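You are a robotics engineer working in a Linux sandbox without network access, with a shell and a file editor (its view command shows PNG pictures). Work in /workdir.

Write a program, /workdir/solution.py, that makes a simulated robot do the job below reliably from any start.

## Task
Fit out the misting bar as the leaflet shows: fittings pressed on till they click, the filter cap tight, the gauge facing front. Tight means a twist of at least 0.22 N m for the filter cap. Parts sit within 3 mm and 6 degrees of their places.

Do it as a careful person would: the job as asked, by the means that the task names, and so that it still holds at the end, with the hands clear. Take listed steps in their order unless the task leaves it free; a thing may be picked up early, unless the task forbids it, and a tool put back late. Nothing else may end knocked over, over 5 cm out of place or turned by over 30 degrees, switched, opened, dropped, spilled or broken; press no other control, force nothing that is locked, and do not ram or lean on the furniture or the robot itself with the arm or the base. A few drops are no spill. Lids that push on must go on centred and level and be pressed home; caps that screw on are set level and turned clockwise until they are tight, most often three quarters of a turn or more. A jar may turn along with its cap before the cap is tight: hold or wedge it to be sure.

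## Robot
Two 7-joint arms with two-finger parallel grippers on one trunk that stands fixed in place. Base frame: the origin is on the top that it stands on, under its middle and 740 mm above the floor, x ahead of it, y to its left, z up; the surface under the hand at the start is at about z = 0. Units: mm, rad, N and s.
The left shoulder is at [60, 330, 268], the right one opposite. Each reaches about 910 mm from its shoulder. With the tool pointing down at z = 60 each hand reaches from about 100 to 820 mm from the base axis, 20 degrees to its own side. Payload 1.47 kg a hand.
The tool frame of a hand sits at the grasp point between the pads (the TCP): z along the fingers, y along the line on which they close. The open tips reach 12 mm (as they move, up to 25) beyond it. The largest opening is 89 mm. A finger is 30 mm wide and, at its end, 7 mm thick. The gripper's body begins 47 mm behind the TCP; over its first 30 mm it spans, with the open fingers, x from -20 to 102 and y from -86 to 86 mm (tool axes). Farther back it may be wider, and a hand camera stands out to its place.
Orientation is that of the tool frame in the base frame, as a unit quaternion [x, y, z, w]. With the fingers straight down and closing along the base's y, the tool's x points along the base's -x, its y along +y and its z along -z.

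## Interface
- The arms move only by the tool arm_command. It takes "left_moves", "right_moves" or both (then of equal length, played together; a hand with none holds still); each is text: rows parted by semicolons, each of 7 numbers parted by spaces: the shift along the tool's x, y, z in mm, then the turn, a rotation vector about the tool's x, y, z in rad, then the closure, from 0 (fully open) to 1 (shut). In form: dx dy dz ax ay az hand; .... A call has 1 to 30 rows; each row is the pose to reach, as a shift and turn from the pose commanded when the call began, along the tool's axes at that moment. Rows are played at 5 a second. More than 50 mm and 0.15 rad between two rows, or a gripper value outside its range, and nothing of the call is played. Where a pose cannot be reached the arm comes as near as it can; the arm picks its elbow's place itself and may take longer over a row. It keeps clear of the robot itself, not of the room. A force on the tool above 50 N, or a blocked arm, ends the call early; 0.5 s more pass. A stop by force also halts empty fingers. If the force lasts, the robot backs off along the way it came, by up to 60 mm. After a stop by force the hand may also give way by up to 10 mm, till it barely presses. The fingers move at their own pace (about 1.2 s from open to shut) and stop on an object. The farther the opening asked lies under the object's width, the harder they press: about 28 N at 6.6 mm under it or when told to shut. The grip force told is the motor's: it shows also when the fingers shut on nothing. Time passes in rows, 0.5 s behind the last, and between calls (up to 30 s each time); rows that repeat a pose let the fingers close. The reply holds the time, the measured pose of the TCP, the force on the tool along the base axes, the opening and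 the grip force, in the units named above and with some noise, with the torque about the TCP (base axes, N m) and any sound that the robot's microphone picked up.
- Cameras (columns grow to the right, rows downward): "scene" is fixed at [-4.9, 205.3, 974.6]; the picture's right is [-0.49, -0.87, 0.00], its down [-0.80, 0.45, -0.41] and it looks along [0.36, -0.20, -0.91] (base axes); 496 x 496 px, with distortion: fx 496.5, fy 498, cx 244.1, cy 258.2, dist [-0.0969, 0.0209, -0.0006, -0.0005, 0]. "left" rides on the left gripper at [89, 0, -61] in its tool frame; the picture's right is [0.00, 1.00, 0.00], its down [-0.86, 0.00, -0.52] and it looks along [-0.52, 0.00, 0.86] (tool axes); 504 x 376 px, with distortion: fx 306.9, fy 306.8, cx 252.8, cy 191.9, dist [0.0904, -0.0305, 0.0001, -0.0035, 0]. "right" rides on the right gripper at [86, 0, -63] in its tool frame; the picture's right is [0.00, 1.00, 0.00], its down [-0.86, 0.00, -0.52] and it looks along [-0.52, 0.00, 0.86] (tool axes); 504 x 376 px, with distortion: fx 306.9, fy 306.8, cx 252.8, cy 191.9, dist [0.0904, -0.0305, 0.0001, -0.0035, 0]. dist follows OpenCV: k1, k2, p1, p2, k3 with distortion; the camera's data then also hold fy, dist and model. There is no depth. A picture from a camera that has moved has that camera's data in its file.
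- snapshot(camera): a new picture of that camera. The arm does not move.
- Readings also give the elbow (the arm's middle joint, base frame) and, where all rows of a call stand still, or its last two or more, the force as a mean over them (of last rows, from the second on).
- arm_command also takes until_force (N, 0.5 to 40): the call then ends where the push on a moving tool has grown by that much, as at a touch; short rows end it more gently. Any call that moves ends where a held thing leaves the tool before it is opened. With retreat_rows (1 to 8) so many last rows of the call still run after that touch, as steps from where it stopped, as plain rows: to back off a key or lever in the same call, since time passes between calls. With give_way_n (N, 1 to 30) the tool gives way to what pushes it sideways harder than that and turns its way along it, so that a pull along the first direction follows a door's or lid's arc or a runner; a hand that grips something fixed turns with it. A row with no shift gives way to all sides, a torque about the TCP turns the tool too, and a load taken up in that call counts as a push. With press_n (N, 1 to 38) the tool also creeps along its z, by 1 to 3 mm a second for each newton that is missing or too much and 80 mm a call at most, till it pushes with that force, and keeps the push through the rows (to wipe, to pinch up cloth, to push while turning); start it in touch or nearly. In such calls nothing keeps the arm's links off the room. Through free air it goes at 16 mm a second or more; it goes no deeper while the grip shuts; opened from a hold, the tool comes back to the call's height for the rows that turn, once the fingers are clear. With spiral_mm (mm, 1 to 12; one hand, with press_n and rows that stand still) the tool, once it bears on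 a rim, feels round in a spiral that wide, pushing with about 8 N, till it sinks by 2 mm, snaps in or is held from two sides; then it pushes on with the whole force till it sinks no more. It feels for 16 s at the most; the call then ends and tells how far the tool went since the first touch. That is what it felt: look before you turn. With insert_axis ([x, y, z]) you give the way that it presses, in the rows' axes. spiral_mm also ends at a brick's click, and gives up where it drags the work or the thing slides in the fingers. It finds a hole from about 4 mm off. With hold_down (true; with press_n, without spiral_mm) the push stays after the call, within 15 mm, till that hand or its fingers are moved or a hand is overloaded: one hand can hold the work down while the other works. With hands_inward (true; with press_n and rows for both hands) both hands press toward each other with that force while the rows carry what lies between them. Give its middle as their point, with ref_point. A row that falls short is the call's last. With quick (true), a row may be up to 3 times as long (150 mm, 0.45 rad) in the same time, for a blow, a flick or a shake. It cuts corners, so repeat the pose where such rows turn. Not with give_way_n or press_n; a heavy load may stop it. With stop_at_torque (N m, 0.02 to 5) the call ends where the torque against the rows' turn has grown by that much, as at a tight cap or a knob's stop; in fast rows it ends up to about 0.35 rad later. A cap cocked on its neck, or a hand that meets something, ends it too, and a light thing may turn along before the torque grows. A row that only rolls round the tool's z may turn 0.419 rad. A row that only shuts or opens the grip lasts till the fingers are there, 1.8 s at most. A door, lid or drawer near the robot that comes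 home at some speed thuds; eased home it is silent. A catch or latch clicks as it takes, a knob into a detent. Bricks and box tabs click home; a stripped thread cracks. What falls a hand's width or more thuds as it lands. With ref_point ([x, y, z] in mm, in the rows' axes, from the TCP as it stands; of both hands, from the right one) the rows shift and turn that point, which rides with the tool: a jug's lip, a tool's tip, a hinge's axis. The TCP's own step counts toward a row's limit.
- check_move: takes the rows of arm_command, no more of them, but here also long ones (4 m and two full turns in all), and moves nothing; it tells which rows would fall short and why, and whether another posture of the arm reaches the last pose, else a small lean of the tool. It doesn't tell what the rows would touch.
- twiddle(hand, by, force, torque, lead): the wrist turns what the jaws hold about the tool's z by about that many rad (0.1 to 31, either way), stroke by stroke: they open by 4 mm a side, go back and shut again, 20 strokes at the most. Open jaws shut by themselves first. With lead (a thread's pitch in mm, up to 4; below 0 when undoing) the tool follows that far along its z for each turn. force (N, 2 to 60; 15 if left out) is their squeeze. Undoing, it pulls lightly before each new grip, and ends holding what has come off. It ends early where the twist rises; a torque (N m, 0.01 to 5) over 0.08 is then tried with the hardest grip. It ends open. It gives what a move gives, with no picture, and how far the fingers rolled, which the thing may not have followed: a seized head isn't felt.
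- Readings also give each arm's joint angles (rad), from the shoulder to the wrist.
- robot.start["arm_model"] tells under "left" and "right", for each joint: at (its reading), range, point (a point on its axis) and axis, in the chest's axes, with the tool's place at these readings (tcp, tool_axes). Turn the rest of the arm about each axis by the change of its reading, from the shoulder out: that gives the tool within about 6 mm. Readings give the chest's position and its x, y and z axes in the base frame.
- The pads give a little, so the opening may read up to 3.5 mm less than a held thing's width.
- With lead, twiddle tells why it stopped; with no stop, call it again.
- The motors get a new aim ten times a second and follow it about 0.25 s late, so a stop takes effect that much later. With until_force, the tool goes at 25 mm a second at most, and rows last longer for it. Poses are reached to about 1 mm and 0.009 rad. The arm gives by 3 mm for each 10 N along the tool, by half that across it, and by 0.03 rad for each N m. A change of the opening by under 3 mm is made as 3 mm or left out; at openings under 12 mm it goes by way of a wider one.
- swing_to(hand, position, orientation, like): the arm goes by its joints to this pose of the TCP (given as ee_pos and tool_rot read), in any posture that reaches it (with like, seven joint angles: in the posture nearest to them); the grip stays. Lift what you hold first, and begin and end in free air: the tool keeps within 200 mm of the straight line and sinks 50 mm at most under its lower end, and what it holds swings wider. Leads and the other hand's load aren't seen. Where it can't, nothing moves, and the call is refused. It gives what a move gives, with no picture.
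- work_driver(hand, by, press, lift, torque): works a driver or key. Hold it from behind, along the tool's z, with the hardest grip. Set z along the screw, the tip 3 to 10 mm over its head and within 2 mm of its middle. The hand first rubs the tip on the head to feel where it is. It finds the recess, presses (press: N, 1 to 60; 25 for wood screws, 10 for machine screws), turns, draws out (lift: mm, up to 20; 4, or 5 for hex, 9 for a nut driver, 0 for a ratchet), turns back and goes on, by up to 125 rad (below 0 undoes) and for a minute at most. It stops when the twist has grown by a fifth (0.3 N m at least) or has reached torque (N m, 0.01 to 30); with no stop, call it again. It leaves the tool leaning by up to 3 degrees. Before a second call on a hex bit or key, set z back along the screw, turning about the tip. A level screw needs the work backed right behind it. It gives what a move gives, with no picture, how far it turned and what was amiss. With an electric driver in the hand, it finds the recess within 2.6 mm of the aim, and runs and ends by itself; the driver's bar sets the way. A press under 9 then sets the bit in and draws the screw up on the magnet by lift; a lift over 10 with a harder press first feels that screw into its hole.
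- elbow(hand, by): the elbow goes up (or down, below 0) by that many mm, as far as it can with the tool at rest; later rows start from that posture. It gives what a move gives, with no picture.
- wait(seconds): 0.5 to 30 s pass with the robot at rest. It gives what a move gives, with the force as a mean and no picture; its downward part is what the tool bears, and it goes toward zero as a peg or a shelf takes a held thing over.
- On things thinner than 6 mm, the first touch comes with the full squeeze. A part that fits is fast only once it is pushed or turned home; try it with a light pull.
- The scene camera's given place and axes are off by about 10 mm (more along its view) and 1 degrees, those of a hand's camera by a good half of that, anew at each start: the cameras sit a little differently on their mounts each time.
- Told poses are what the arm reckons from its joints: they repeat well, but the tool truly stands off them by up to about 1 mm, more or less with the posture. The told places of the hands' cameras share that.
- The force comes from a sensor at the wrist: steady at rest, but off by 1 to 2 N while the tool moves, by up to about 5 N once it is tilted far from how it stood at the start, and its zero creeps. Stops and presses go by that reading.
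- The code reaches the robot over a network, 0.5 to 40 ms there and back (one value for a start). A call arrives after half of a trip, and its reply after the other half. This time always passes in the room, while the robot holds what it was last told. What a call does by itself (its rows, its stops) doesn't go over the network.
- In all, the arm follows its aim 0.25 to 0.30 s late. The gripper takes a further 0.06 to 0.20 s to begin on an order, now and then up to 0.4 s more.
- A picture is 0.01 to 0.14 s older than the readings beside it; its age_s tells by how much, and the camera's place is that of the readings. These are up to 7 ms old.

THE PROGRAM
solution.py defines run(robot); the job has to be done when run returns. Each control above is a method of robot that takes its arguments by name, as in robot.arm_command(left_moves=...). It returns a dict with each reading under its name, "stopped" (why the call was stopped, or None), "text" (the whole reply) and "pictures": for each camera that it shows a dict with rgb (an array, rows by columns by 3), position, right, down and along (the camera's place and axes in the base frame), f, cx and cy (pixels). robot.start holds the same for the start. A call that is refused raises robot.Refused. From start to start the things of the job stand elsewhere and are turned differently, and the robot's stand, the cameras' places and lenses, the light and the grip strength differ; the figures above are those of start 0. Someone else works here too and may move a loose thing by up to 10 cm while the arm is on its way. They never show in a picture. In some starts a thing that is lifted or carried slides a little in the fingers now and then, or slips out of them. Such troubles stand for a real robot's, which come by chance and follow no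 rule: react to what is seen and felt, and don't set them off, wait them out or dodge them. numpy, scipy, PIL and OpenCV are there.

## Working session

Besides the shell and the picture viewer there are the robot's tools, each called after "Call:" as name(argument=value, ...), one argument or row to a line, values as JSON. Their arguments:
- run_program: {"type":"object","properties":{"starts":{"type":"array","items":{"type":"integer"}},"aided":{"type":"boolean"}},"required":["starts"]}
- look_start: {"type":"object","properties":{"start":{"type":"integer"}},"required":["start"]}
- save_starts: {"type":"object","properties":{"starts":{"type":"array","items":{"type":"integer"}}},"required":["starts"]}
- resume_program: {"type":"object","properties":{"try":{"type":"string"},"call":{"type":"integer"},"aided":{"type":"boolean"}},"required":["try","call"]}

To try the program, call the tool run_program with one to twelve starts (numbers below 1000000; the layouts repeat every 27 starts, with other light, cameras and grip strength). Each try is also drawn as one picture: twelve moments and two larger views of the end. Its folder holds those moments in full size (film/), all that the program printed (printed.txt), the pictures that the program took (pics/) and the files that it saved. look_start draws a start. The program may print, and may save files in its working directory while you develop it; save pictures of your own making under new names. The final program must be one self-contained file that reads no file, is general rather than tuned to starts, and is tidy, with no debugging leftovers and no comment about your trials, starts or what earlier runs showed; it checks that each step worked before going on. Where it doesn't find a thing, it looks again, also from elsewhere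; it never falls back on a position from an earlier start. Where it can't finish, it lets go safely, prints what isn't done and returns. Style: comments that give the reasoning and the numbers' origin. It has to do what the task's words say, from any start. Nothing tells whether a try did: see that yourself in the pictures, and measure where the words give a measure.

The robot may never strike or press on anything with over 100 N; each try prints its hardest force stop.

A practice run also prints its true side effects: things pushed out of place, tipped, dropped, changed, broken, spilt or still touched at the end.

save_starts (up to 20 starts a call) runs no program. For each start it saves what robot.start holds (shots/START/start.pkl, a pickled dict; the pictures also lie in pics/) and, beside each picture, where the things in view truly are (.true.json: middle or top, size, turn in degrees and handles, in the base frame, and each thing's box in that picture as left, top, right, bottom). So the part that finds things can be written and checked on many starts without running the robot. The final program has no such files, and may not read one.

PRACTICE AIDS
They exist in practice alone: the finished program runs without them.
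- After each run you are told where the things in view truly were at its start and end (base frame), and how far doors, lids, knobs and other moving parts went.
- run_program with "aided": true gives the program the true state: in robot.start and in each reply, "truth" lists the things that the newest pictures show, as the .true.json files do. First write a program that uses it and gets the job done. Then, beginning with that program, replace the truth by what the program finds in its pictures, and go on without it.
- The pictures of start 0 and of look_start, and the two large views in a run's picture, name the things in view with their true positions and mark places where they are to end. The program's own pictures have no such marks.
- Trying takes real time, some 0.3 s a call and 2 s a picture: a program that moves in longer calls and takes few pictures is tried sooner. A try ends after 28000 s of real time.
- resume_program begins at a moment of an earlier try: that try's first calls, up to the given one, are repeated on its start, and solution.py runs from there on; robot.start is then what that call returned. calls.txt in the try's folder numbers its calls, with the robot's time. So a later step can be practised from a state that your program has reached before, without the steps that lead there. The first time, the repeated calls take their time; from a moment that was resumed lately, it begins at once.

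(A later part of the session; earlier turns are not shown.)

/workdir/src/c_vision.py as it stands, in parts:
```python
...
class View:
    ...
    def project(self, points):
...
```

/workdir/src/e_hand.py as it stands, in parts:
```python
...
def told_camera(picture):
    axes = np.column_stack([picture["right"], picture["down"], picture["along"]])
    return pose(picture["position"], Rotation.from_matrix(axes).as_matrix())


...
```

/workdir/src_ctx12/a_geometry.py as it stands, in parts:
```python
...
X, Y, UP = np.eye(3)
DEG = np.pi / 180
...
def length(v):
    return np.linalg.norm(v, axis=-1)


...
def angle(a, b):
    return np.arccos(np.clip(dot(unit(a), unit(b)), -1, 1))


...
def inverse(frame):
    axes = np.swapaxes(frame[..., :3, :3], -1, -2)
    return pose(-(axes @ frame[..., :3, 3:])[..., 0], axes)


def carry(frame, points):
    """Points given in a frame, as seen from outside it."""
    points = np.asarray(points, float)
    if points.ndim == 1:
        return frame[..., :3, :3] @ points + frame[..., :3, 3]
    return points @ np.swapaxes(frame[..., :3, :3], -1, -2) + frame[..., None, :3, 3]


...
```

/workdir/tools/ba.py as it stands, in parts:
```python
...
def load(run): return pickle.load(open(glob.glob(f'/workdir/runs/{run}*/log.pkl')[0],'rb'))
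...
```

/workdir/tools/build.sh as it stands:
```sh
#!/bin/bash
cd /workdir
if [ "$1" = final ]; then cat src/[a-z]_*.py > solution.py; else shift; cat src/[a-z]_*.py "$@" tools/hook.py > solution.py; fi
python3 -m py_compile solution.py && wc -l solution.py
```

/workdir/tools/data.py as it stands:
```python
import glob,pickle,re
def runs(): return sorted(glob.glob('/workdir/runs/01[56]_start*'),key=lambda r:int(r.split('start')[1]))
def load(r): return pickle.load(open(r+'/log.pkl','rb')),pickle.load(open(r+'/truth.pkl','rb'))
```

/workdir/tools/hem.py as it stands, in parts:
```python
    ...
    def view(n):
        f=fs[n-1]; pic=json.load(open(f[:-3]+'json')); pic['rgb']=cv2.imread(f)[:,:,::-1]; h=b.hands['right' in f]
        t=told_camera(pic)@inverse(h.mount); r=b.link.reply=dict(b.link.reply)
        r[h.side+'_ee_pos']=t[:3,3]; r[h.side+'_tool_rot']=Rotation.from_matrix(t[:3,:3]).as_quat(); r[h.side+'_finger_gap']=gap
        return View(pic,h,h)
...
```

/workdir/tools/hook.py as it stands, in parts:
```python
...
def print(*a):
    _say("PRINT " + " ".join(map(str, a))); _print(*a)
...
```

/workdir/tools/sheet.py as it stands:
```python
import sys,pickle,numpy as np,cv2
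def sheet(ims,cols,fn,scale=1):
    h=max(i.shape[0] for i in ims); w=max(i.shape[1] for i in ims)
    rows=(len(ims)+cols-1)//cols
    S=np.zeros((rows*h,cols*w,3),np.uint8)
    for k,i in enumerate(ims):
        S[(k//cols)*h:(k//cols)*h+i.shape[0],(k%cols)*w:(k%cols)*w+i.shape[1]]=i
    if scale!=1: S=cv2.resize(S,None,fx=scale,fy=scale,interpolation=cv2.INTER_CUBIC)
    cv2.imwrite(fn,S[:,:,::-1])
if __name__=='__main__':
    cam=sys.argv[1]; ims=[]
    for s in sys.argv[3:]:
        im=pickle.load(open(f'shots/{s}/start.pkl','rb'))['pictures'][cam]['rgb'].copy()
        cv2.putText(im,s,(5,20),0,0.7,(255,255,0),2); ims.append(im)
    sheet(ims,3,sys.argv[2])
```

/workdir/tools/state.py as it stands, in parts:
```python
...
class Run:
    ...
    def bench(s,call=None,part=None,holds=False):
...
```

```bash
cd /workdir; sed -n 270,520p src/c_vision.py; cat tools/state.py tools/low.py tools/drop.py
```

```text
    misfit(least_squares(misfit, np.zeros(12), loss="soft_l1").x)


def calibrate(hand, views, things, reaches=(8, 5, 3, 2, 2)):
    """Finds the camera's true place on its hand together with the poses of flat-standing
    things: only the right place makes pictures from different sides agree."""
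    size = 6 * len(things)
    spread = np.r_[np.tile(FLAT, len(things)), MOUNT]
    moved = np.r_[np.zeros(size), step_of(hand.correction)] / spread
    for reach in reaches:
        seen = [(k, o) for k, t in enumerate(things) for o in outlines(views, t.shape, t.pose)]
        for _ in range(3):
            normal, right = np.eye(size + 6), -moved
            for k, outline in seen:
                thing, view = things[k], outline.view
                rows, offsets = edge_equations(outline, thing.pose, reach, thing.middle)
                full = np.zeros((len(rows), size + 6))
                full[:, 6 * k:6 * k + 6] = rows
                if view.hand is hand:
                    about_eye = np.hstack([rows[:, :3], rows[:, 3:] + np.cross(thing.middle - view.eye, rows[:, :3])])
                    full[:, size:] = -about_eye @ np.kron(np.eye(2), view.camera[:3, :3])
                full *= spread
                normal, right = normal + full.T @ full, right + full.T @ offsets
            step = np.linalg.solve(normal, right)
            moved, step = moved + step, (step * spread).reshape(-1, 6)
            for thing, own in zip(things, step):
                thing.pose = about(thing.middle, own) @ thing.pose
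            hand.correction = hand.correction @ twist(step[-1])


def patches(views, mark, low, high):
    """The places where the pictures agree on a patch of colour, the most telling first."""
    colour, width, height = mark
    xs, ys = (np.arange(low[k], high[k], width / 5) for k in (0, 1))
    points = np.stack(np.meshgrid(xs, ys, [height], indexing="ij"), -1)[:, :, 0]
    total, seen = 0, 0.5
    for view in views:
        member, shown = view.colour_at(COLOURS.index(colour), view.project(points))
        total, seen = total + member * shown, seen + shown
    share = total / seen
    # A patch of the right width stands out from its surroundings; a wide area does not.
    rating = cv2.GaussianBlur(share, (0, 0), 1.5) - 0.8 * cv2.GaussianBlur(share, (0, 0), 6)
    peaks = (rating == cv2.dilate(rating, np.ones((9, 9)))) & (rating > 0.07) & (seen > 1)
    return points[peaks][np.argsort(-rating[peaks])]


def sight_stand(view, stand):
    """The stand's pose by one picture of a camera that is not yet calibrated, and its agreement.
    The three coloured rings stand evenly in a row; the fit may also move it up, down and askew."""
    found = [patches([view], (colour, 22, 50), *TABLE)[:8] for colour in RISERS]
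    green, yellow, red = (places[k] for places, k in zip(found, grid(*[np.arange(len(places)) for places in found])))
    misfit = length(green + red - 2 * yellow) + 0.5 * np.abs(length(red - green) - RINGS["red"] + RINGS["green"])
    frames = [pose(yellow[k] * [1, 1, 0]) @ turn(UP, heading(red[k] - green[k])) @ pose((-RINGS["yellow"], -ROW, 0))
              for k in np.argsort(misfit)[:3] if misfit[k] < 25]
    frames = [fit([view], stand.shape, frame, FLAT + [0, 0, 10, 0.012, 0.012, 0], (), (12, 8, 5, 3, 2)) for frame in frames]
    return max(((frame, agreement([view], stand.shape, frame)[0]) for frame in frames), key=lambda f: f[1], default=(None, 0))


def colour_score(views, thing, frames):
    """How well each pose puts the thing's inside on its colours and its shell off them."""
    means = []
    for spots in (thing.inside, thing.shell):
        # Much of a large thing is out of view; were that counted against it, it would be drawn into view.
        points, total, seen = carry(frames, spots[:, :3]), 0.22 * thing.flat, 0.3
        for view in views:
            member, shown = view.colour_at(spots[:, 3].astype(int), view.project(points))
            total, seen = total + member * shown, seen + shown
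        counted = (frames[..., 2:3, 2] < 0.96) | (spots[:, 2] > thing.spigot - 1)  # an upright spigot is hidden
        means.append(dot(total / seen, counted) / counted.sum(-1))
    return means[0] - 0.5 * means[1]


def hovering(part, frames, space):
    """How far each pose floats over what lies under it. Upright on a rack, a spigot is in a hole."""
    points = carry(frames, part.shape.corners[::2])
    height = (points[..., 2] - space.ground(points)).min(-1)
    racked = (frames[..., 2, 2] > 0.96) & (space.ground(frames[..., :3, 3]) == RACK_TOP)
    return height + part.spigot * racked


def buried(thing, frame, others):
    """Whether a thing in this pose would reach well into another, as the leaflet's drawings would."""
    points = carry(frame, thing.shape.corners[::3] * 0.8 + thing.shape.middle * 0.2)
    return any(np.mean(o.shape.depth(carry(inverse(o.pose), points)).max(1) > 0.5) > 0.15
               for o in others if thing.flat or o.name != "board")


def apart(thing, frame, other):
    """How far the ends of a thing's axis (of a flat thing: its corners) lie apart in two poses,
    or else the rim of a dial, which is the same after half a turn."""
    marks = thing.shape.corners if thing.flat else thing.shape.middle * [[0], [2]]
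    rim = 21 * length(np.cross(frame[:3, 1], other[:3, 1])) * (thing.name == "gauge")
    return max(length(carry(frame, marks) - carry(other, marks)).max(), rim)


def rough_poses(views, thing, mark, place, space):
    """Climbs toward the best colour score from many orientations at a patch, each by 30
    random steps at a time. Returns every climber's score and pose."""
    frames = turn(UP, thing.yaws)
    if not thing.flat:
        frames = np.concatenate([frames @ turn(X, 90 * DEG), turn(UP, np.arange(7) * np.pi / 7), frames[:1] @ turn(Y, np.pi)])
    spots = thing.inside[thing.inside[:, 3] == COLOURS.index(mark[0]), :3]
    frames = pose((place - carry(frames, RANDOM.choice(spots, 30))) * [1, 1, 0], frames[:, None, :3, :3])
    size = length(thing.shape.corners - thing.shape.middle).max()
    stir = max(mark[1], 18) * np.r_[0.15, 0.15, 0, np.array([not thing.flat, not thing.flat, 1]) * 0.15 / size]
    for scale in (1, 1, 0.7, 0.5, 0.3, 0):
        frames = frames.reshape(-1, 4, 4)
        if not thing.flat:
            frames = raised(frames, -hovering(thing, frames, space))
        scores = colour_score(views, thing, frames).reshape(-1, 30)
        best = frames[30 * np.arange(len(scores)) + scores.argmax(1)]
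        steps = RANDOM.normal(size=(len(best), 30, 6)) * stir * scale * (np.arange(30) > 0)[:, None]
        frames = about(carry(best, thing.shape.middle)[:, None], steps) @ best[:, None]
    return list(zip(scores.max(1), best))


def facing_views(views, place, count):
    """The pictures that show a place largest."""
    showing = [v for v in views if v.colour_at(0, v.project(place[None]))[1][0]]
    return sorted(showing, key=lambda v: length(v.eye - place))[:count]


def merit(views, thing, frame, others):
    """How sure it is that a thing stands in a pose: by its edges, its colours and its footing."""
    score = (agreement(views, thing.shape, frame, others)[0] + colour_score(views, thing, frame)) / 2
    if not thing.flat:
        space = Space(others)
        score -= 0.03 * max(abs(hovering(thing, frame, space)) - 3, 0) + space.covered(carry(frame, thing.shape.middle[None]))[0]
    # Seen from above, a part looks much the same on its head, but seldom stands so.
    return score - buried(thing, frame, others) - (frame[2, 2] < -0.5) * (0.3 if thing.squat else 0.06)


def laid_down(part, frame, space):
    """The nearest pose in which a part rests on what lies under it, which tells its tilt
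    better than pictures from above do. None if there is none, as when an edge props it up."""
    downs = part.rests @ frame[:3, :3].T
    down, middle = downs[downs[:, 2].argmin()], carry(frame, part.shape.middle)
    frame = about(middle, np.r_[0, 0, 0, swivel(down, -UP)]) @ frame
    height = hovering(part, frame, space)
    level = space.ground(carry(frame, part.shape.corners)).max() == space.ground(middle)
    return raised(frame, -height) if level and abs(height) < 5 and angle(down, -UP) < 30 * DEG else None


def settle(views, thing, frame, others, quick=False):
    """Refines a rough pose; returns it with its merit."""
    reaches = thing.reaches[:-2] if quick else thing.reaches
    frame = fit(views, thing.shape, frame, FLAT if thing.flat else FREE, others, reaches)
    score = merit(views, thing, frame, others)
    resting = None if thing.flat else laid_down(thing, frame, Space(others))
    if resting is not None:
        resting = fit(views, thing.shape, resting, RESTING, others, reaches[-2:])
        rested = merit(views, thing, resting, others)
        if rested > score - 0.08:  # a free fit always does a little better
            return resting, rested
    if thing.squat and not quick:  # propped up by an edge, it looks much the same whichever way it tilts
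        middle = carry(frame, thing.shape.middle)
        level = about(middle, np.r_[0, 0, 0, swivel(frame[:3, 2], UP)]) @ frame
        frames = [fit(views, thing.shape, about(middle, np.r_[0, 0, 0, 20 * DEG * axis]) @ level, FREE, others) for axis in (X, Y, -X, -Y)]
        return max([(frame, score)] + [(tilted, merit(views, thing, tilted, others)) for tilted in frames], key=lambda found: found[1])
    return frame, score


def in_racks(views, part, others):
    """A part's poses in the two likeliest holes of the racks, where little of it shows from above."""
    holes = [board.pose @ raised(pose(hole), -part.spigot) for board in others if board.name == "board" for hole in RACK_HOLES]
    likeliest = np.argsort(-colour_score(views, part, np.array(holes)))[:2]
    return [holes[k] @ turn(UP, roll) for k in likeliest for roll in part.rolls[:2]]


def search(views, thing, others, guess=None, low=TABLE[0], high=TABLE[1]):
    """The best pose for a thing, as guessed or else within an area, and its merit."""
    others = [t for t in others if t.pose is not None and t is not thing]
    views = [view.without(others) for view in views]
    space = Space(others)
    rough = []
    for mark in thing.marks:
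        places = patches(views, mark, low, high)
        for place in places[(space.round_points(places) > 0) & ~space.covered(places)][:3]:
            near = views if thing.flat else facing_views(views, place, 6)
            rough += [(score, frame, near) for score, frame in rough_poses(near, thing, mark, place, space)
                      if not buried(thing, frame, others)]
    # Colours tell the place well but the orientation poorly: the edges decide among the best.
    distinct = [] if guess is None else [(guess, views)]
    for frame in in_racks(views, thing, others) if thing.spigot else ():
        if near := facing_views(views, carry(frame, thing.shape.middle), 6):
            distinct.append((frame, near))
    for score, frame, near in sorted(rough, key=lambda r: -r[0]):
        if len(distinct) < 14 and all(apart(thing, frame, other) > 8 for other, _ in distinct):
            distinct.append((frame, near))
    tried = sorted(((*settle(near, thing, frame, others, quick=True), near) for frame, near in distinct), key=lambda t: -t[1])
    return max((settle(near, thing, frame, others) for frame, _, near in tried[:3]), key=lambda f: f[1], default=(None, 0))


def locate_load(views, part, grasp):
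    """Where a held part is in the tool's frame, and its agreement. Besides the grasp given,
    the best of many slides and swivels along the pads are tried."""
    x, z, tilt = grid(np.arange(-12, 13, 3), np.arange(-12, 13, 3), np.arange(-40, 41, 10) * DEG)
    starts = about((0, 0, 18), np.column_stack([x, 0 * x, z, 0 * x, tilt, 0 * x])) @ grasp
    frames = [fit(views, part.shape, start, IN_HAND) for start in (grasp, *starts[np.argsort(-colour_score(views, part, starts))[:4]])]
    scores = [agreement(views, part.shape, frame)[0] - 0.004 * apart(part, frame, grasp) for frame in frames]
    return frames[np.argmax(scores)], max(scores)


def doubt(views, shape, frame):
    """How far across its axis a held part's foot may be off, by the edges found: one sigma, in mm."""
    rows = np.vstack([np.diag(1 / IN_HAND), *(edge_equations(o, frame, 2, frame[:3, 3])[0] for o in outlines(views, shape, frame))])
    across = frame[:3, :2]
    return np.sqrt(np.linalg.eigvalsh(across.T @ np.linalg.inv(rows.T @ rows)[:3, :3] @ across)[-1])


def choose_rack(views, board):
    """Gives a board the rack, long or short, that the pictures show on it."""
    shapes = [board_shape(rack_length) for rack_length in RACK_LENGTHS]
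    fits = [(shape, fit(views, shape, board.pose @ turn(UP, half), FLAT, (), (8, 5, 3))) for shape in shapes for half in (0, np.pi)]
    board.shape, board.pose = max(fits, key=lambda found: agreement(views, *found)[0])


def needle_contrast(view, face):
    """How much darker than its flanks the line is on which a dial's needle rests: from the
    hub down to the left. `face` has its origin in the middle of that side of the gauge."""
    along, aside, right, up = np.meshgrid(np.arange(0, 13), [0, -5, 5], np.arange(-2, 2.1, 0.5), np.arange(-2, 2.1), indexing="ij")
    points = np.stack([right + (aside - along) * 0.707, up - (aside + along) * 0.707, 0 * up], -1)
    pixels = view.project(carry(face, points.reshape(-1, 3))).reshape(13 * 3, -1, 2)
    level = np.log(sample(view.rgb, pixels)[..., 1] + 8).reshape(13, 3, -1)
    return np.max(np.median(level[:, 1:].min(1) - level[:, 0], 0))


def find_clutter(views, known):
    """Whatever else is large and stands on the table, as balls: a block of 16 mm cells from
    which every cell is carved away through which a picture shows the table. Over 200 mm from
    the job's things there is no need to go, so there what was not seen counts as taken."""
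    cells = np.stack(np.meshgrid(np.arange(70, 660, 16), np.arange(-800, 800, 16), np.arange(8, 280, 16), indexing="ij"), -1)
    seen, bare = np.zeros((2, *cells.shape[:3]))
    for view in views:
        member, shown = view.colour_at(COLOURS.index("table"), view.project(cells))
        seen, bare = seen + shown, bare + member * shown
    room = Space(known, floor=-np.inf).round_points(cells[:, :, 0].reshape(-1, 3)).reshape(cells.shape[:2])
    solid = (bare < 0.8) & ((seen >= 2) | (room[..., None] > 200))
    # Loose parts are under 64 mm wide and so don't count.
    solid[..., 0] = ndimage.binary_opening(solid[..., 0] & (room > 25), np.ones((4, 4)))
    solid = np.logical_and.accumulate(solid, axis=2)
    skin = solid & ~ndimage.binary_erosion(solid, border_value=1)
    skin[..., [0, -1]] = solid[..., [0, -1]]  # the bottom keeps a search off a cloth's pattern
    clutter = Thing("clutter", Shape([drum("none", -2, -1, 1)], np.insert(cells[skin], 3, 13, axis=1)), [])
    clutter.pose = pose()
    return clutter
"""exec this. R=Run(dir): R.bench(call) = Fitter in the state of the last snapshot at/before call; R.view(n) = snapshot number n."""
exec(open('/workdir/tools/replay.py').read())
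class Run:
    def __init__(s,run):
        run=run if run.startswith('/') else max(glob.glob(f'/workdir/data/*/{run}')+glob.glob(f'/workdir/runs/{run}'),key=lambda d:len(glob.glob(d+'/pics/*')))
        s.dir=run; s.start,s.log=pickle.load(open(run+'/log.pkl','rb')); s.states=pickle.load(open(run+'/states.pkl','rb')) if os.path.exists(run+'/states.pkl') else {}
        fs=sorted((f for f in glob.glob(run+'/pics/*.png') if not os.path.basename(f).startswith('000_')),key=lambda f:int(os.path.basename(f).split('_')[0]))
        s.snaps=[i for i,l in enumerate(s.log) if l[0]=='snapshot']
        for i,f in zip(s.snaps,fs): s.log[i][2]['file']=f
        class RB:
            class Refused(Exception): pass
            start=s.start
        s.b=Fitter(RB())
        s.base=s.b.stand.shape; s.allparts=list(s.b.parts)
    def reading(s,call):
        for name,k,r in s.log[:call][::-1]:
            if name not in('snapshot','check_move') and not isinstance(r,str): return r
        return s.start
    def bench(s,call=None,part=None,holds=False):
        b=s.b
        if part: st=s.states[part]; call=st['call']
        else: st=s.log[max(i for i in s.snaps if i<call)][2]['state']
        b.link.reply=s.reading(call); P={p.name:p for p in s.allparts}
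        shape=s.base
        for n,m in st['done'].items(): shape=shape.joined(P[n].shape,m)
        b.stand.reshape(shape); b.parts=[p for p in s.allparts if p.name not in st['done']]
        for t in (b.stand,b.leaflet,*b.parts): t.pose=st['poses'][t.name]
        for p in b.parts:
            p.mounted=st['mounted'][p.name]
            if holds and not p.holds: p.holds=holds_on(p)
        for t,(f,l) in zip(b.boards,st['boards']): t.shape,t.pose=board_shape(l),f
        if s.states:
            c=Thing("clutter", Shape([drum("none", -2, -1, 1)], next(iter(s.states.values()))['clutter']), []); c.pose=pose(); b.clutter=[c]
        b.floor=st['floor']
        for h in b.hands:
            h.correction=st['corr'][h.side]; h.calibrated=True; h.casts=[st['casts'][h.side]]*50 if st['casts'][h.side] is not None else []; h.opening=st['opening'][h.side]; h.part=None; h.commanded=h.pose
            if h.side==st['hand']:
                b.hand=h
                if st['held']: h.part,h.grasp,h.hold=P[st['held'][0]],st['held'][1],Hold(*st['held'][2])
        s.P=P
        return b
    def view(s,n):
        i=s.snaps[n-1]; b=s.bench(i+1); side=s.log[i][1]['camera']; h=b.hands[side=='right']
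        v=View(with_rgb(s.log[i][2])['pictures'][side],h,b.hand); v.truth={t['name']:t for t in s.log[i][2].get('truth',[])}
        return v
exec(open('/workdir/tools/state.py').read())
import re,sys,collections
out=collections.defaultdict(list)
for run in sys.argv[1:]:
    R=Run(run); L=open(R.dir+'/trace.txt').read().split('\n')
    for i,l in enumerate(L):
        m=re.match(r'\s*(\d+) t.* insert\((.*)\)',l)
        if not m: continue
        c=int(m.group(1)); nxt=min(s for s in R.snaps if s>=c)
        b=R.bench(nxt+1); h=b.hand
        if h.part is None or h.part.name!=m.group(2): continue
        b.link.reply=R.log[c-2][2]; part=h.part
        way,=best_ways(h,b.space(h),[h.hold._replace(tool=inverse(h.grasp))],*b.seat_goals(part),MARGIN-2.5)
        if way is None: continue
        space=b.space(h); space.floor=60; j0=h.joints; z0=h.foot_height; res=None
        for level in (100,135,170,210):
            j=h.chain.perch(j0,level-z0); b.link.reply={**b.link.reply,h.side+'_joint angles':j}
            foot=carry(way.frame,part.shape.corners)[:,2].min()
            g=h.chain.perch(way.joints,level-HOVER-foot)
            if h.room(h.chain.forward(np.array([j,g]))[0],space).min()>BERTH and h.clear_swings([g],space): res=level; break
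        path=h.chain.forward(np.linspace(j,g,20))[0]; top=(path@h.grasp)[:,2,3].max()
        out[part.name.split()[-1]].append(f"{res}/{top:.0f}")
for k,v in out.items(): print(k,' '.join(v))


# ======== practice only: lets a carried part fall, to exercise the recovery
import os as _os
_DROP = dict(rng=None, seen=set())
_swing = Hand.swing
def _dropping_swing(self, joints):
    if _DROP['rng'] is None:
        _DROP['rng'] = np.random.default_rng(int.from_bytes(_os.urandom(4), 'big'))
    rng = _DROP['rng']
    if self.part is None or self.part.name in _DROP['seen'] or np.abs(joints - self.joints).max() < 0.2:
        return _swing(self, joints)
    _DROP['seen'].add(self.part.name)
    if rng.random() > 0.5:
        return _swing(self, joints)
    tools = self.chain.forward(np.linspace(self.joints, joints, 200))[0]
    steps = step_of(inverse(tools[:-1]) @ tools[1:])
    progress = np.cumsum(np.maximum(length(steps[:, :3]) / 42, length(steps[:, 3:]) / 0.12))
    tools = tools[[*np.flatnonzero(np.diff(progress // 1)) + 1, -1]][:18]
    last = int(rng.integers(1, len(tools) + 1))
    rows = step_of(inverse(self.commanded) @ tools[:last])
    wide = np.clip(1 - (self.hold.width + 14) / WIDEST, 0, 1)
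    text = ";".join(" ".join(f"{v:.4f}" for v in (*row, wide if k >= last - 4 else 1)) for k, row in enumerate([*rows, rows[-1]]))
    self.link.call("arm_command", **{f"{self.side}_moves": text})
    self.commanded = self.pose
    print(f"[dropped {self.part.name} at {self.pose[:3, 3].round()}]")
    self.play(np.zeros((1, 6)))
    return _swing(self, joints)
Hand.swing = _dropping_swing
```

```bash
cd /workdir; rm -rf src_ctx13; cp -r src src_ctx13; tools/build.sh final; cp solution.py final_047.py; cat tools/hem.py; cat tools/last.py | head -40
```

```text
2537 solution.py
exec(open('/workdir/tools/state.py').read())
def why(b,p):
    starts=p.pose@p.twins
    for hand in b.hands:
        space=b.space(hand,p); holds=p.holds
        which, where = grid(range(len(holds)), range(len(starts)))
        tools, width, narrow, wide, _ = (np.array(column)[which] for column in zip(*holds))
        tools = starts[where] @ tools; live=np.flatnonzero(np.isfinite(lean_cost(tools))); n=[len(live)]
        for gap in (width,narrow): live=live[space.under_hand(tools[live],gap[live])>0.9]
        n.append(len(live))
        for gap,h in ((narrow,0),(width,0),(narrow,10),(narrow,30),(narrow,HOVER)):
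            live=live[space.beside_hand(backed(tools[live],h),gap[live],10)>1]; n.append(len(live))
        j,s=hand.chain.postures(tools[live],space,HOVER); j0,s0=hand.chain.postures(tools[live],Space([],NO_BALLS,-np.inf),HOVER)
        print(' ',hand.side,'holds',len(holds),'lean/under/beside..',n,'ik free',np.isfinite(s0).sum(),'ik',np.isfinite(s).sum())
import json
def loose_views(d,b,gap=0):
    fs=sorted((f for f in glob.glob(d+'/pics/*.png') if not os.path.basename(f).startswith('000_')),key=lambda f:int(os.path.basename(f).split('_')[0]))
    def view(n):
        f=fs[n-1]; pic=json.load(open(f[:-3]+'json')); pic['rgb']=cv2.imread(f)[:,:,::-1]; h=b.hands['right' in f]
        t=told_camera(pic)@inverse(h.mount); r=b.link.reply=dict(b.link.reply)
        r[h.side+'_ee_pos']=t[:3,3]; r[h.side+'_tool_rot']=Rotation.from_matrix(t[:3,:3]).as_quat(); r[h.side+'_finger_gap']=gap
        return View(pic,h,h)
    return fs,view
"""last.py RUN PARTNAME: last true and believed poses"""
exec(open('/workdir/tools/state.py').read())
N={'cap': 'filter cap', 'tap': 'tap grip', 'coupling': 'hose coupling', 'gauge': 'pressure gauge', 'screen': 'filter screen', 'stopper': 'end stopper'}
for c in RISERS: N[c+' riser']=c+' riser pipe'; N[c+' nozzle']=c+' mist nozzle'
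def truth_track(R,name):
    out=[]
    for n,i in enumerate(R.snaps):
        for t in R.log[i][2].get('truth') or []:
            if t['name']==N[name]: out.append((n+1,i,np.array(t['centre']),t.get('tilt'),t['yaw']))
    return out
def closest(R,place,after,k=3):
    c=[]
    for n,i in enumerate(R.snaps):
        if i<after: continue
        p=list(R.log[i][2]['pictures'].values())[0]; cam=told_camera(p); q=carry(inverse(cam),np.array(place,float))
        if q[2]>0 and abs(q[0]/q[2])<0.6 and -0.5<q[1]/q[2]<0.15: c.append((length(q),n+1))
    return [n for _,n in sorted(c)[:k]]
def crop(R,n,place,half=60,size=300):
    v=R.view(n); px=v.project(np.array(place,float)[None])[0]; r=int(half*v.focal[0]/length(v.eye-place))
    im=np.pad(v.rgb[:,:,::-1],((r,r),(r,r),(0,0))); x,y=px.astype(int)
    im=cv2.resize(im[y:y+2*r,x:x+2*r],(size,size),interpolation=cv2.INTER_CUBIC); cv2.putText(im,f"{R.dir[-4:]} #{n}",(3,14),0,.45,(255,0,255),1)
    return im
```

Call:
run_program(
  starts=[2000,2001],
)

```text
start 2000: the program ran to its end; ended at 1449 s after 751 calls; force stops 0; side effects: none; picture: runs/047_start2000/film.png
truly, at the start (base frame, mm): misting bar stand middle [244.0, -23.0, 37.0], turned 155.0 degrees; filter screen middle [212.0, -236.0, 34.0], turned -85.0 degrees; red riser pipe middle [347.0, 344.0, 19.0], turned -125.0 degrees; red mist nozzle middle [254.0, 333.0, 18.0], turned -77.0 degrees; yellow riser pipe middle [390.0, 290.0, 61.0], turned -90.0 degrees; yellow mist nozzle middle [312.0, 292.0, 18.0], turned 119.0 degrees; green riser pipe middle [390.0, 350.0, 74.0], turned -90.0 degrees; green mist nozzle middle [367.0, 165.0, 9.0], turned -28.0 degrees; filter cap middle [301.0, -336.0, 22.0], turned -97.0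 degrees; pressure gauge middle [403.0, -354.0, 45.0], turned -63.0 degrees; end stopper middle [215.0, -411.0, 11.0], turned -2.0 degrees; tap grip middle [330.0, 224.0, 17.0], turned 78.0 degrees; leaflet middle [568.0, -93.0, 133.0], turned -95.0 degrees
truly, at the end (base frame, mm): misting bar stand middle [244.0, -23.0, 37.0], turned 155.0 degrees; red riser pipe middle [147.0, -19.0, 75.0], turned 56.0 degrees; red mist nozzle middle [147.0, -19.0, 120.0], turned 61.0 degrees; yellow riser pipe middle [210.0, -48.0, 88.0], turned 15.0 degrees; yellow mist nozzle middle [210.0, -48.0, 144.0], turned 87.0 degrees; green riser pipe middle [274.0, -77.0, 100.0], turned -169.0 degrees; green mist nozzle middle [274.0, -77.0, 169.0], turned -46.0 degrees; filter cap middle [236.0, 20.0, 76.0], turned -117.0 degrees; pressure gauge middle [168.0, 51.0, 73.0], turned 155.0 degrees; end stopper middle [338.0, -106.0, 56.0], turned 55.0 degrees; tap grip middle [309.0, -14.0, 55.0], turned -73.0 degrees; hose coupling middle [368.0, -41.0, 71.0], turned 143.0 degrees
The misting bar is fitted out.

start 2001: the program ran to its end; ended at 2069 s after 927 calls; force stops 2, the hardest at 50 N; side effects: none; picture: runs/047_start2001/film.png
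truly, at the start (base frame, mm): misting bar stand middle [270.0, 61.0, 37.0], turned 168.0 degrees; filter screen middle [391.0, -179.0, 25.0], turned 47.0 degrees; red riser pipe middle [457.0, 203.0, 10.0], turned -29.0 degrees; red mist nozzle middle [322.0, 239.0, 18.0], turned 131.0 degrees; yellow riser pipe middle [390.0, 290.0, 61.0], turned -90.0 degrees; yellow mist nozzle middle [228.0, 328.0, 18.0], turned 120.0 degrees; green riser pipe middle [390.0, 350.0, 74.0], turned -90.0 degrees; green mist nozzle middle [301.0, 326.0, 18.0], turned 126.0 degrees; filter cap middle [284.0, -311.0, 22.0], turned 14.0 degrees; pressure gauge middle [441.0, -324.0, 13.0], turned -148.0 degrees; end stopper middle [228.0, -379.0, 20.0], turned 113.0 degrees; tap grip middle [224.0, 200.0, 17.0], turned -177.0 degrees; leaflet middle [570.0, -7.0, 133.0], turned -94.0 degrees; ware board middle [310.0, 290.0, 13.0], turned -90.0 degrees; ware board middle [301.0, -295.0, 13.0], turned -88.0 degrees
truly, at the end (base frame, mm): misting bar stand middle [270.0, 61.0, 37.0], turned 168.0 degrees; red riser pipe middle [175.0, 45.0, 75.0], turned 153.0 degrees; red mist nozzle middle [175.0, 45.0, 119.0], turned 53.0 degrees; yellow riser pipe middle [243.0, 30.0, 88.0], turned 50.0 degrees; yellow mist nozzle middle [174.0, 295.0, 9.0], turned -16.0 degrees; green riser pipe middle [312.0, 15.0, 100.0], turned 14.0 degrees; green mist nozzle middle [311.0, 15.0, 169.0], turned -167.0 degrees; filter cap middle [253.0, 102.0, 76.0], turned -112.0 degrees; pressure gauge middle [180.0, 117.0, 73.0], turned 168.0 degrees; end stopper middle [380.0, 1.0, 56.0], turned 28.0 degrees; tap grip middle [332.0, 85.0, 55.0], turned -72.0 degrees; hose coupling middle [395.0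, 71.0, 71.0], turned -48.0 degrees
yellow nozzle: the yellow nozzle slipped out
yellow nozzle: the yellow nozzle can't be got hold of
yellow nozzle: the yellow nozzle can't be got hold of
yellow nozzle: the yellow nozzle can't be got hold of
yellow nozzle: the yellow nozzle can't be got hold of
yellow nozzle: the yellow nozzle can't be got hold of
yellow nozzle: the yellow nozzle can't be got hold of
yellow nozzle: the yellow nozzle can't be got hold of
yellow nozzle: the yellow nozzle can't be got hold of
yellow nozzle: the yellow nozzle can't be got hold of
Not done: yellow nozzle
```

View /workdir/runs/047_start2001/film.png

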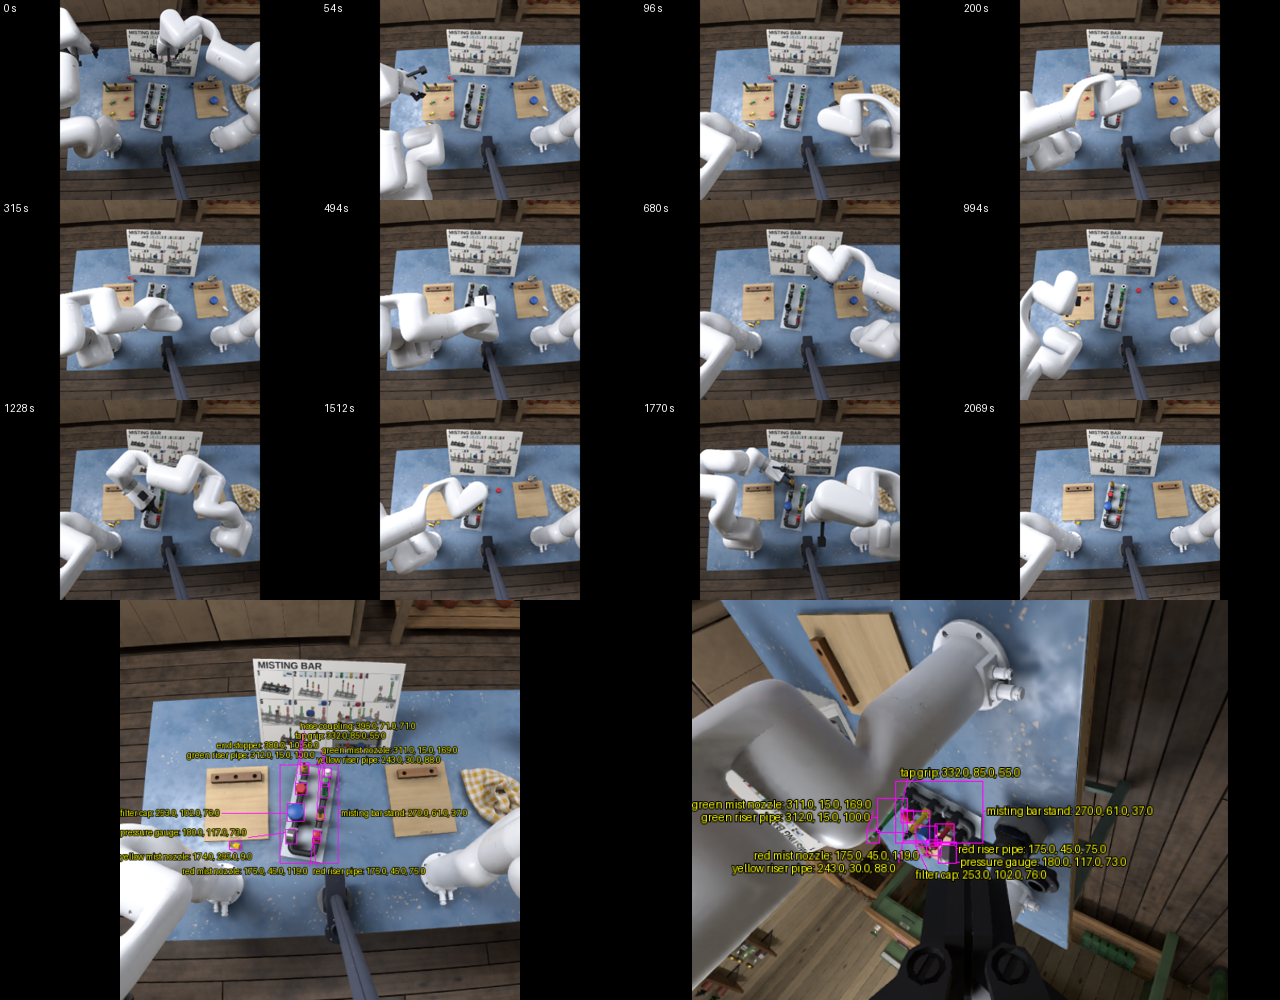

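```bash
cd /workdir; mkdir -p data/047; cp -r runs/047_start2001 data/047/; ls runs/047_start2001 | head; ls runs/047_start2001/pics | wc -l; ls runs/047_start2001/pics | tail -5; head -c 600 runs/047_start2001/calls.txt; cat tools/replay.py | head -40
```

```text
calls.txt
film
film.png
pics
printed.txt
solution.py
392
971_right.png
973_right.json
973_right.png
976_right.json
976_right.png
1 6.3 s arm_command
2 7.5 s arm_command
3 10.2 s swing_to
4 12.8 s swing_to
5 15.4 s swing_to
6 15.5 s snapshot
7 17.7 s swing_to
8 17.7 s snapshot
9 18.9 s swing_to
10 19.0 s snapshot
11 22.2 s swing_to
12 24.7 s swing_to
13 27.7 s swing_to
14 29.7 s swing_to
15 29.7 s snapshot
16 31.9 s swing_to
17 31.9 s snapshot
18 33.6 s swing_to
19 33.6 s snapshot
20 38.7 s swing_to
21 38.8 s snapshot
22 40.4 s swing_to
23 40.4 s snapshot
24 42.9 s swing_to
25 43.0 s snapshot
26 48.6 s swing_to
27 48.6 s snapshot
28 50.6 s swing_to
29 50.6 s snapshot
30 54.4 s swing_to
31 54.5 s snapshot
32 56.6 s swing_"""exec this; replay(run, upto) re-runs the present sources on a recorded try and returns the Fitter at that call."""
exec(open('/workdir/tools/dev.py').read())
import re as _re
class Stop(BaseException): pass
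def load_run(run):
    run=glob.glob(f'/workdir/runs/{run}*')[0] if not run.startswith('/') else run
    start,log=pickle.load(open(run+'/log.pkl','rb'))
    fs=iter(sorted((f for f in glob.glob(run+'/pics/*.png') if not os.path.basename(f).startswith('000_')),key=lambda f:int(os.path.basename(f).split('_')[0])))
    for c,p in start['pictures'].items(): p['rgb']=cv2.imread(f'{run}/pics/000_{c}.png')[:,:,::-1]
    for name,k,r in log:
        if name=='snapshot': r['file']=next(fs)
    return start,log
def with_rgb(r):
    if 'file' in r:
        r={**r,'pictures':{c:{**p,'rgb':cv2.imread(r['file'])[:,:,::-1]} for c,p in r['pictures'].items()}}
    return r
class ReplayRobot:
    class Refused(Exception): pass
    def __init__(s,run,upto=None): s.start,s.log=load_run(run); s.n=0; s.upto=len(s.log) if upto is None else upto
    def __getattr__(s,name):
        def call(**k):
            if s.n>=s.upto: raise Stop('end')
            nm,kk,r=s.log[s.n]
            if nm!=name: raise Stop(f'diverged at {s.n}: {name} vs {nm}')
            s.n+=1
            if isinstance(r,str): raise s.Refused(r)
            return with_rgb(r)
        return call
def replay(run,upto=None):
    rb=ReplayRobot(run,upto); b=Fitter(rb)
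    try: b.work(list(SEATS))
    except (Stop,Setback) as e: print('replay:',repr(e),rb.n); b.tb=e.__traceback__
    return b
def local_of(b,fn):
    tb=b.tb; out=None
    while tb:
        if tb.tb_frame.f_code.co_name==fn: out=tb.tb_frame.f_locals
        tb=tb.tb_next
    return out
def all_views(run,hands=None):
```

```bash
cd /workdir; cat > exp/p2001.py <<'E'
import json,glob,os,numpy as np,cv2
d='data/047/047_start2001/pics'
fs=sorted(glob.glob(d+'/*.png'),key=lambda f:int(os.path.basename(f).split('_')[0]))
P=np.array([174,295,9.]); out=[]
for f in fs:
    j=json.load(open(f[:-3]+'json'))
    if 'scene' in f: continue
    R=np.column_stack([j['right'],j['down'],j['along']]); q=R.T@(P-j['position'])
    if q[2]>0 and abs(q[0]/q[2])<0.5 and -0.5<q[1]/q[2]<0.15 and np.linalg.norm(q)<300: out.append((f,q,j))
print([os.path.basename(o[0]) for o in out])
sel=[out[k] for k in np.linspace(0,len(out)-1,6).astype(int)]
ims=[]
for f,q,j in sel:
    im=cv2.imread(f); x,y=int(j['cx']+j['f']*q[0]/q[2]),int(j['cy']+j['f']*q[1]/q[2]); r=100
    im=np.pad(im,((r,r),(r,r),(0,0)))[y:y+2*r,x:x+2*r]; im=cv2.resize(im,(340,340),interpolation=cv2.INTER_CUBIC); cv2.putText(im,os.path.basename(f),(3,14),0,.5,(255,0,255),1); ims.append(im)
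cv2.imwrite('view/a.png',np.vstack([np.hstack(ims[:3]),np.hstack(ims[3:])]))
E
python3 exp/p2001.py; cat tools/dev.py | head -30
```

```text
['341_right.png', '363_left.png', '365_left.png', '368_left.png', '420_left.png', '422_left.png', '424_left.png', '435_left.png', '437_left.png', '439_left.png', '450_left.png', '452_left.png', '454_left.png', '465_left.png', '467_left.png', '469_left.png', '480_left.png', '482_left.png', '484_left.png', '495_left.png', '497_left.png', '499_left.png', '510_left.png', '512_left.png', '514_left.png', '524_left.png', '526_left.png', '529_left.png']
import sys,pickle,time,glob
sys.path.insert(0,'/workdir/tools')
from data import *
from sheet import sheet
import os
exec(''.join(open(f).read() for f in sorted(glob.glob('/workdir/src/[a-z]_*.py'))))
np.set_printoptions(precision=2,suppress=True,linewidth=190)
class FakeHand:
    def __init__(s,side): s.side=side; s.correction=pose(); s.calibrated=False; s.casts=[]; s.part=None
    def at(s,r): s.pose=pose(r[s.side+'_ee_pos'],Rotation.from_quat(r[s.side+'_tool_rot']).as_matrix()); s.gap=r[s.side+'_finger_gap']; return s
def views_of(run,corr=False):
    L,T=load(run); H={s:FakeHand(s) for s in('left','right')}; V=[]
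    if corr:
        C=pickle.load(open(run+'/corr.pkl','rb'))
        for s in H: H[s].correction=C[s]; H[s].calibrated=True
    for tag,h,r,last in L:
        v=View(r['pictures'][h],H[h].at(last),H[h]); v.tag=tag; V.append(v)
    return V,T,H
def flat(t,extra=0): return pose((t['centre'][0],t['centre'][1],0))@turn(UP,t['yaw']*DEG+extra)
def overlay(v,items,zoom=3,size=None,centre=None,others=()):
    im=cv2.resize(v.rgb,None,fx=zoom,fy=zoom,interpolation=cv2.INTER_CUBIC)
    for shape,frame in items:
        o=Outline(v,shape,frame,others)
        for p in v.project(carry(frame,o.points)): cv2.circle(im,tuple(np.int32(np.round((p+.5)*zoom-.5))),0 if zoom<2.1 else 1,(255,0,255),-1)
    if size:
        c=(v.project(centre)+.5)*zoom; im=cv2.getRectSubPix(im,(size,size),(float(c[0]),float(c[1])))
    return np.ascontiguousarray(im[::-1,::-1])
NAMES={'cap':'filter cap','tap':'tap grip','coupling':'hose coupling','gauge':'pressure gauge','screen':'filter screen','stopper':'end stopper','stand':'misting bar stand','leaflet':'leaflet'}
for c in('red','green','yellow'): NAMES[c+' riser']=c+' riser pipe'; NAMES[c+' nozzle']=c+' mist nozzle'
def err(th,T):
```

View /workdir/view/a.png

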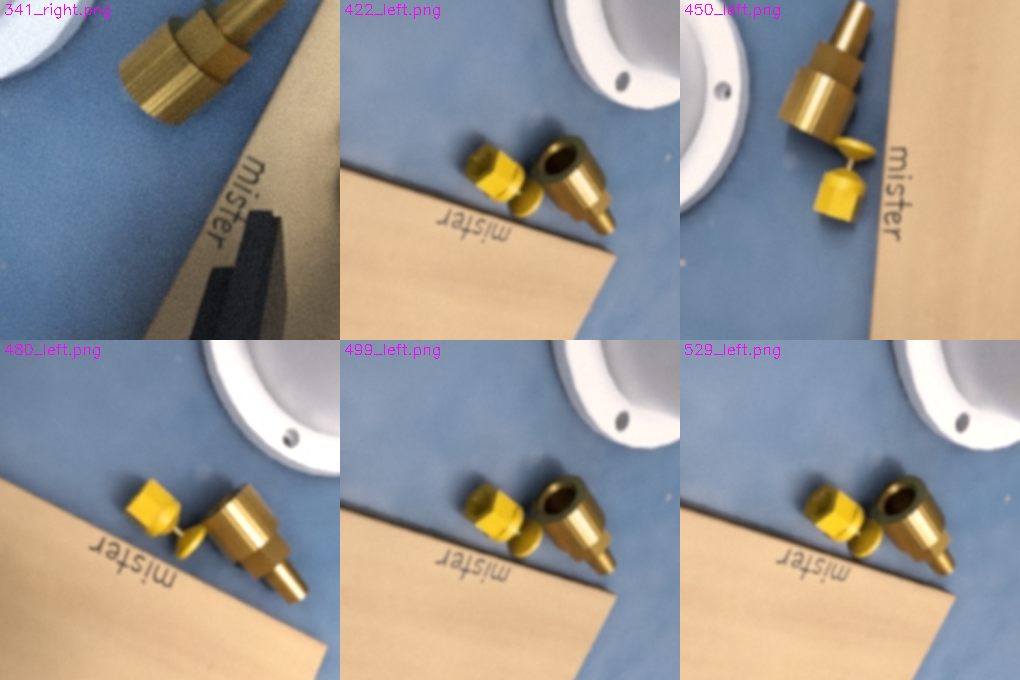

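```bash
cd /workdir; cat > exp/standpic.py <<'E'
exec(open('/workdir/tools/last.py').read())
R=Run('046_start1121'); b=R.bench(part='green riser'); S=b.stand.pose
ims=[]
c=[]
for n,i in enumerate(R.snaps[:110]):
    p=list(R.log[i][2]['pictures'].values())[0]; cam=told_camera(p); q=carry(inverse(cam),S[:3,3]+20*UP)
    if q[2]>0 and abs(q[0]/q[2])<0.3 and -0.4<q[1]/q[2]<0.15 and n>30: c.append((round(length(q)),n+1,round(angle(cam[:3,3]-S[:3,3],UP)/DEG)))
print(sorted(c)[:20])
c=sorted(c,key=lambda t:t[2])
for _,n,_ in c[:2]:
    v=R.view(n); S=R.b.stand.pose
    for z in (22,):
        xs,ys=np.meshgrid(np.arange(-160,160,1/3),np.arange(75,-75,-1/3)); pts=carry(S,np.stack([xs,ys,0*xs+z],-1))
        im=cv2.remap(v.rgb[:,:,::-1],v.project(pts).astype(np.float32),None,cv2.INTER_CUBIC)
        im=np.uint8(255*(im/255.)**0.6)
        for x in range(-150,151,50): cv2.putText(im,str(x),(int((x+160)*3)-10,12),0,.4,(255,0,255),1); cv2.line(im,(int((x+160)*3),14),(int((x+160)*3),24),(255,0,255),1)
        for y in (-50,-26,0,26,50): cv2.line(im,(0,int((75-y)*3)),(20,int((75-y)*3)),(255,0,255),1)
        ims.append(im)
cv2.imwrite('view/a.png',np.vstack(ims))
E
python3 exp/standpic.py
```

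```text
[(293, 34, 42), (436, 41, 44)]
```

```bash
cd /workdir; sed -i 's/<0.3 and -0.4<q\[1\]\/q\[2\]<0.15 and n>30/<0.45 and -0.5<q[1]\/q[2]<0.2 and n>5 and length(q)<330/' exp/standpic.py; sed -i 's/v=R.view(n); S=R.b.stand.pose/v=R.view(max(n,40)); cc={h.side:h.correction for h in R.b.hands}; v=R.view(n) if n>40 else View(with_rgb(R.log[R.snaps[n-1]][2])["pictures"][R.log[R.snaps[n-1]][1]["camera"]],R.b.hands[R.log[R.snaps[n-1]][1]["camera"]=="right"],R.b.hands[R.log[R.snaps[n-1]][1]["camera"]=="right"])/' exp/standpic.py; python3 exp/standpic.py
```

```text
[(284, 40, 49), (293, 34, 42), (303, 11, 34), (303, 19, 36), (304, 8, 30), (304, 9, 17), (304, 18, 34), (304, 20, 36), (306, 10, 36), (306, 16, 11), (306, 17, 25), (307, 7, 11)]
```

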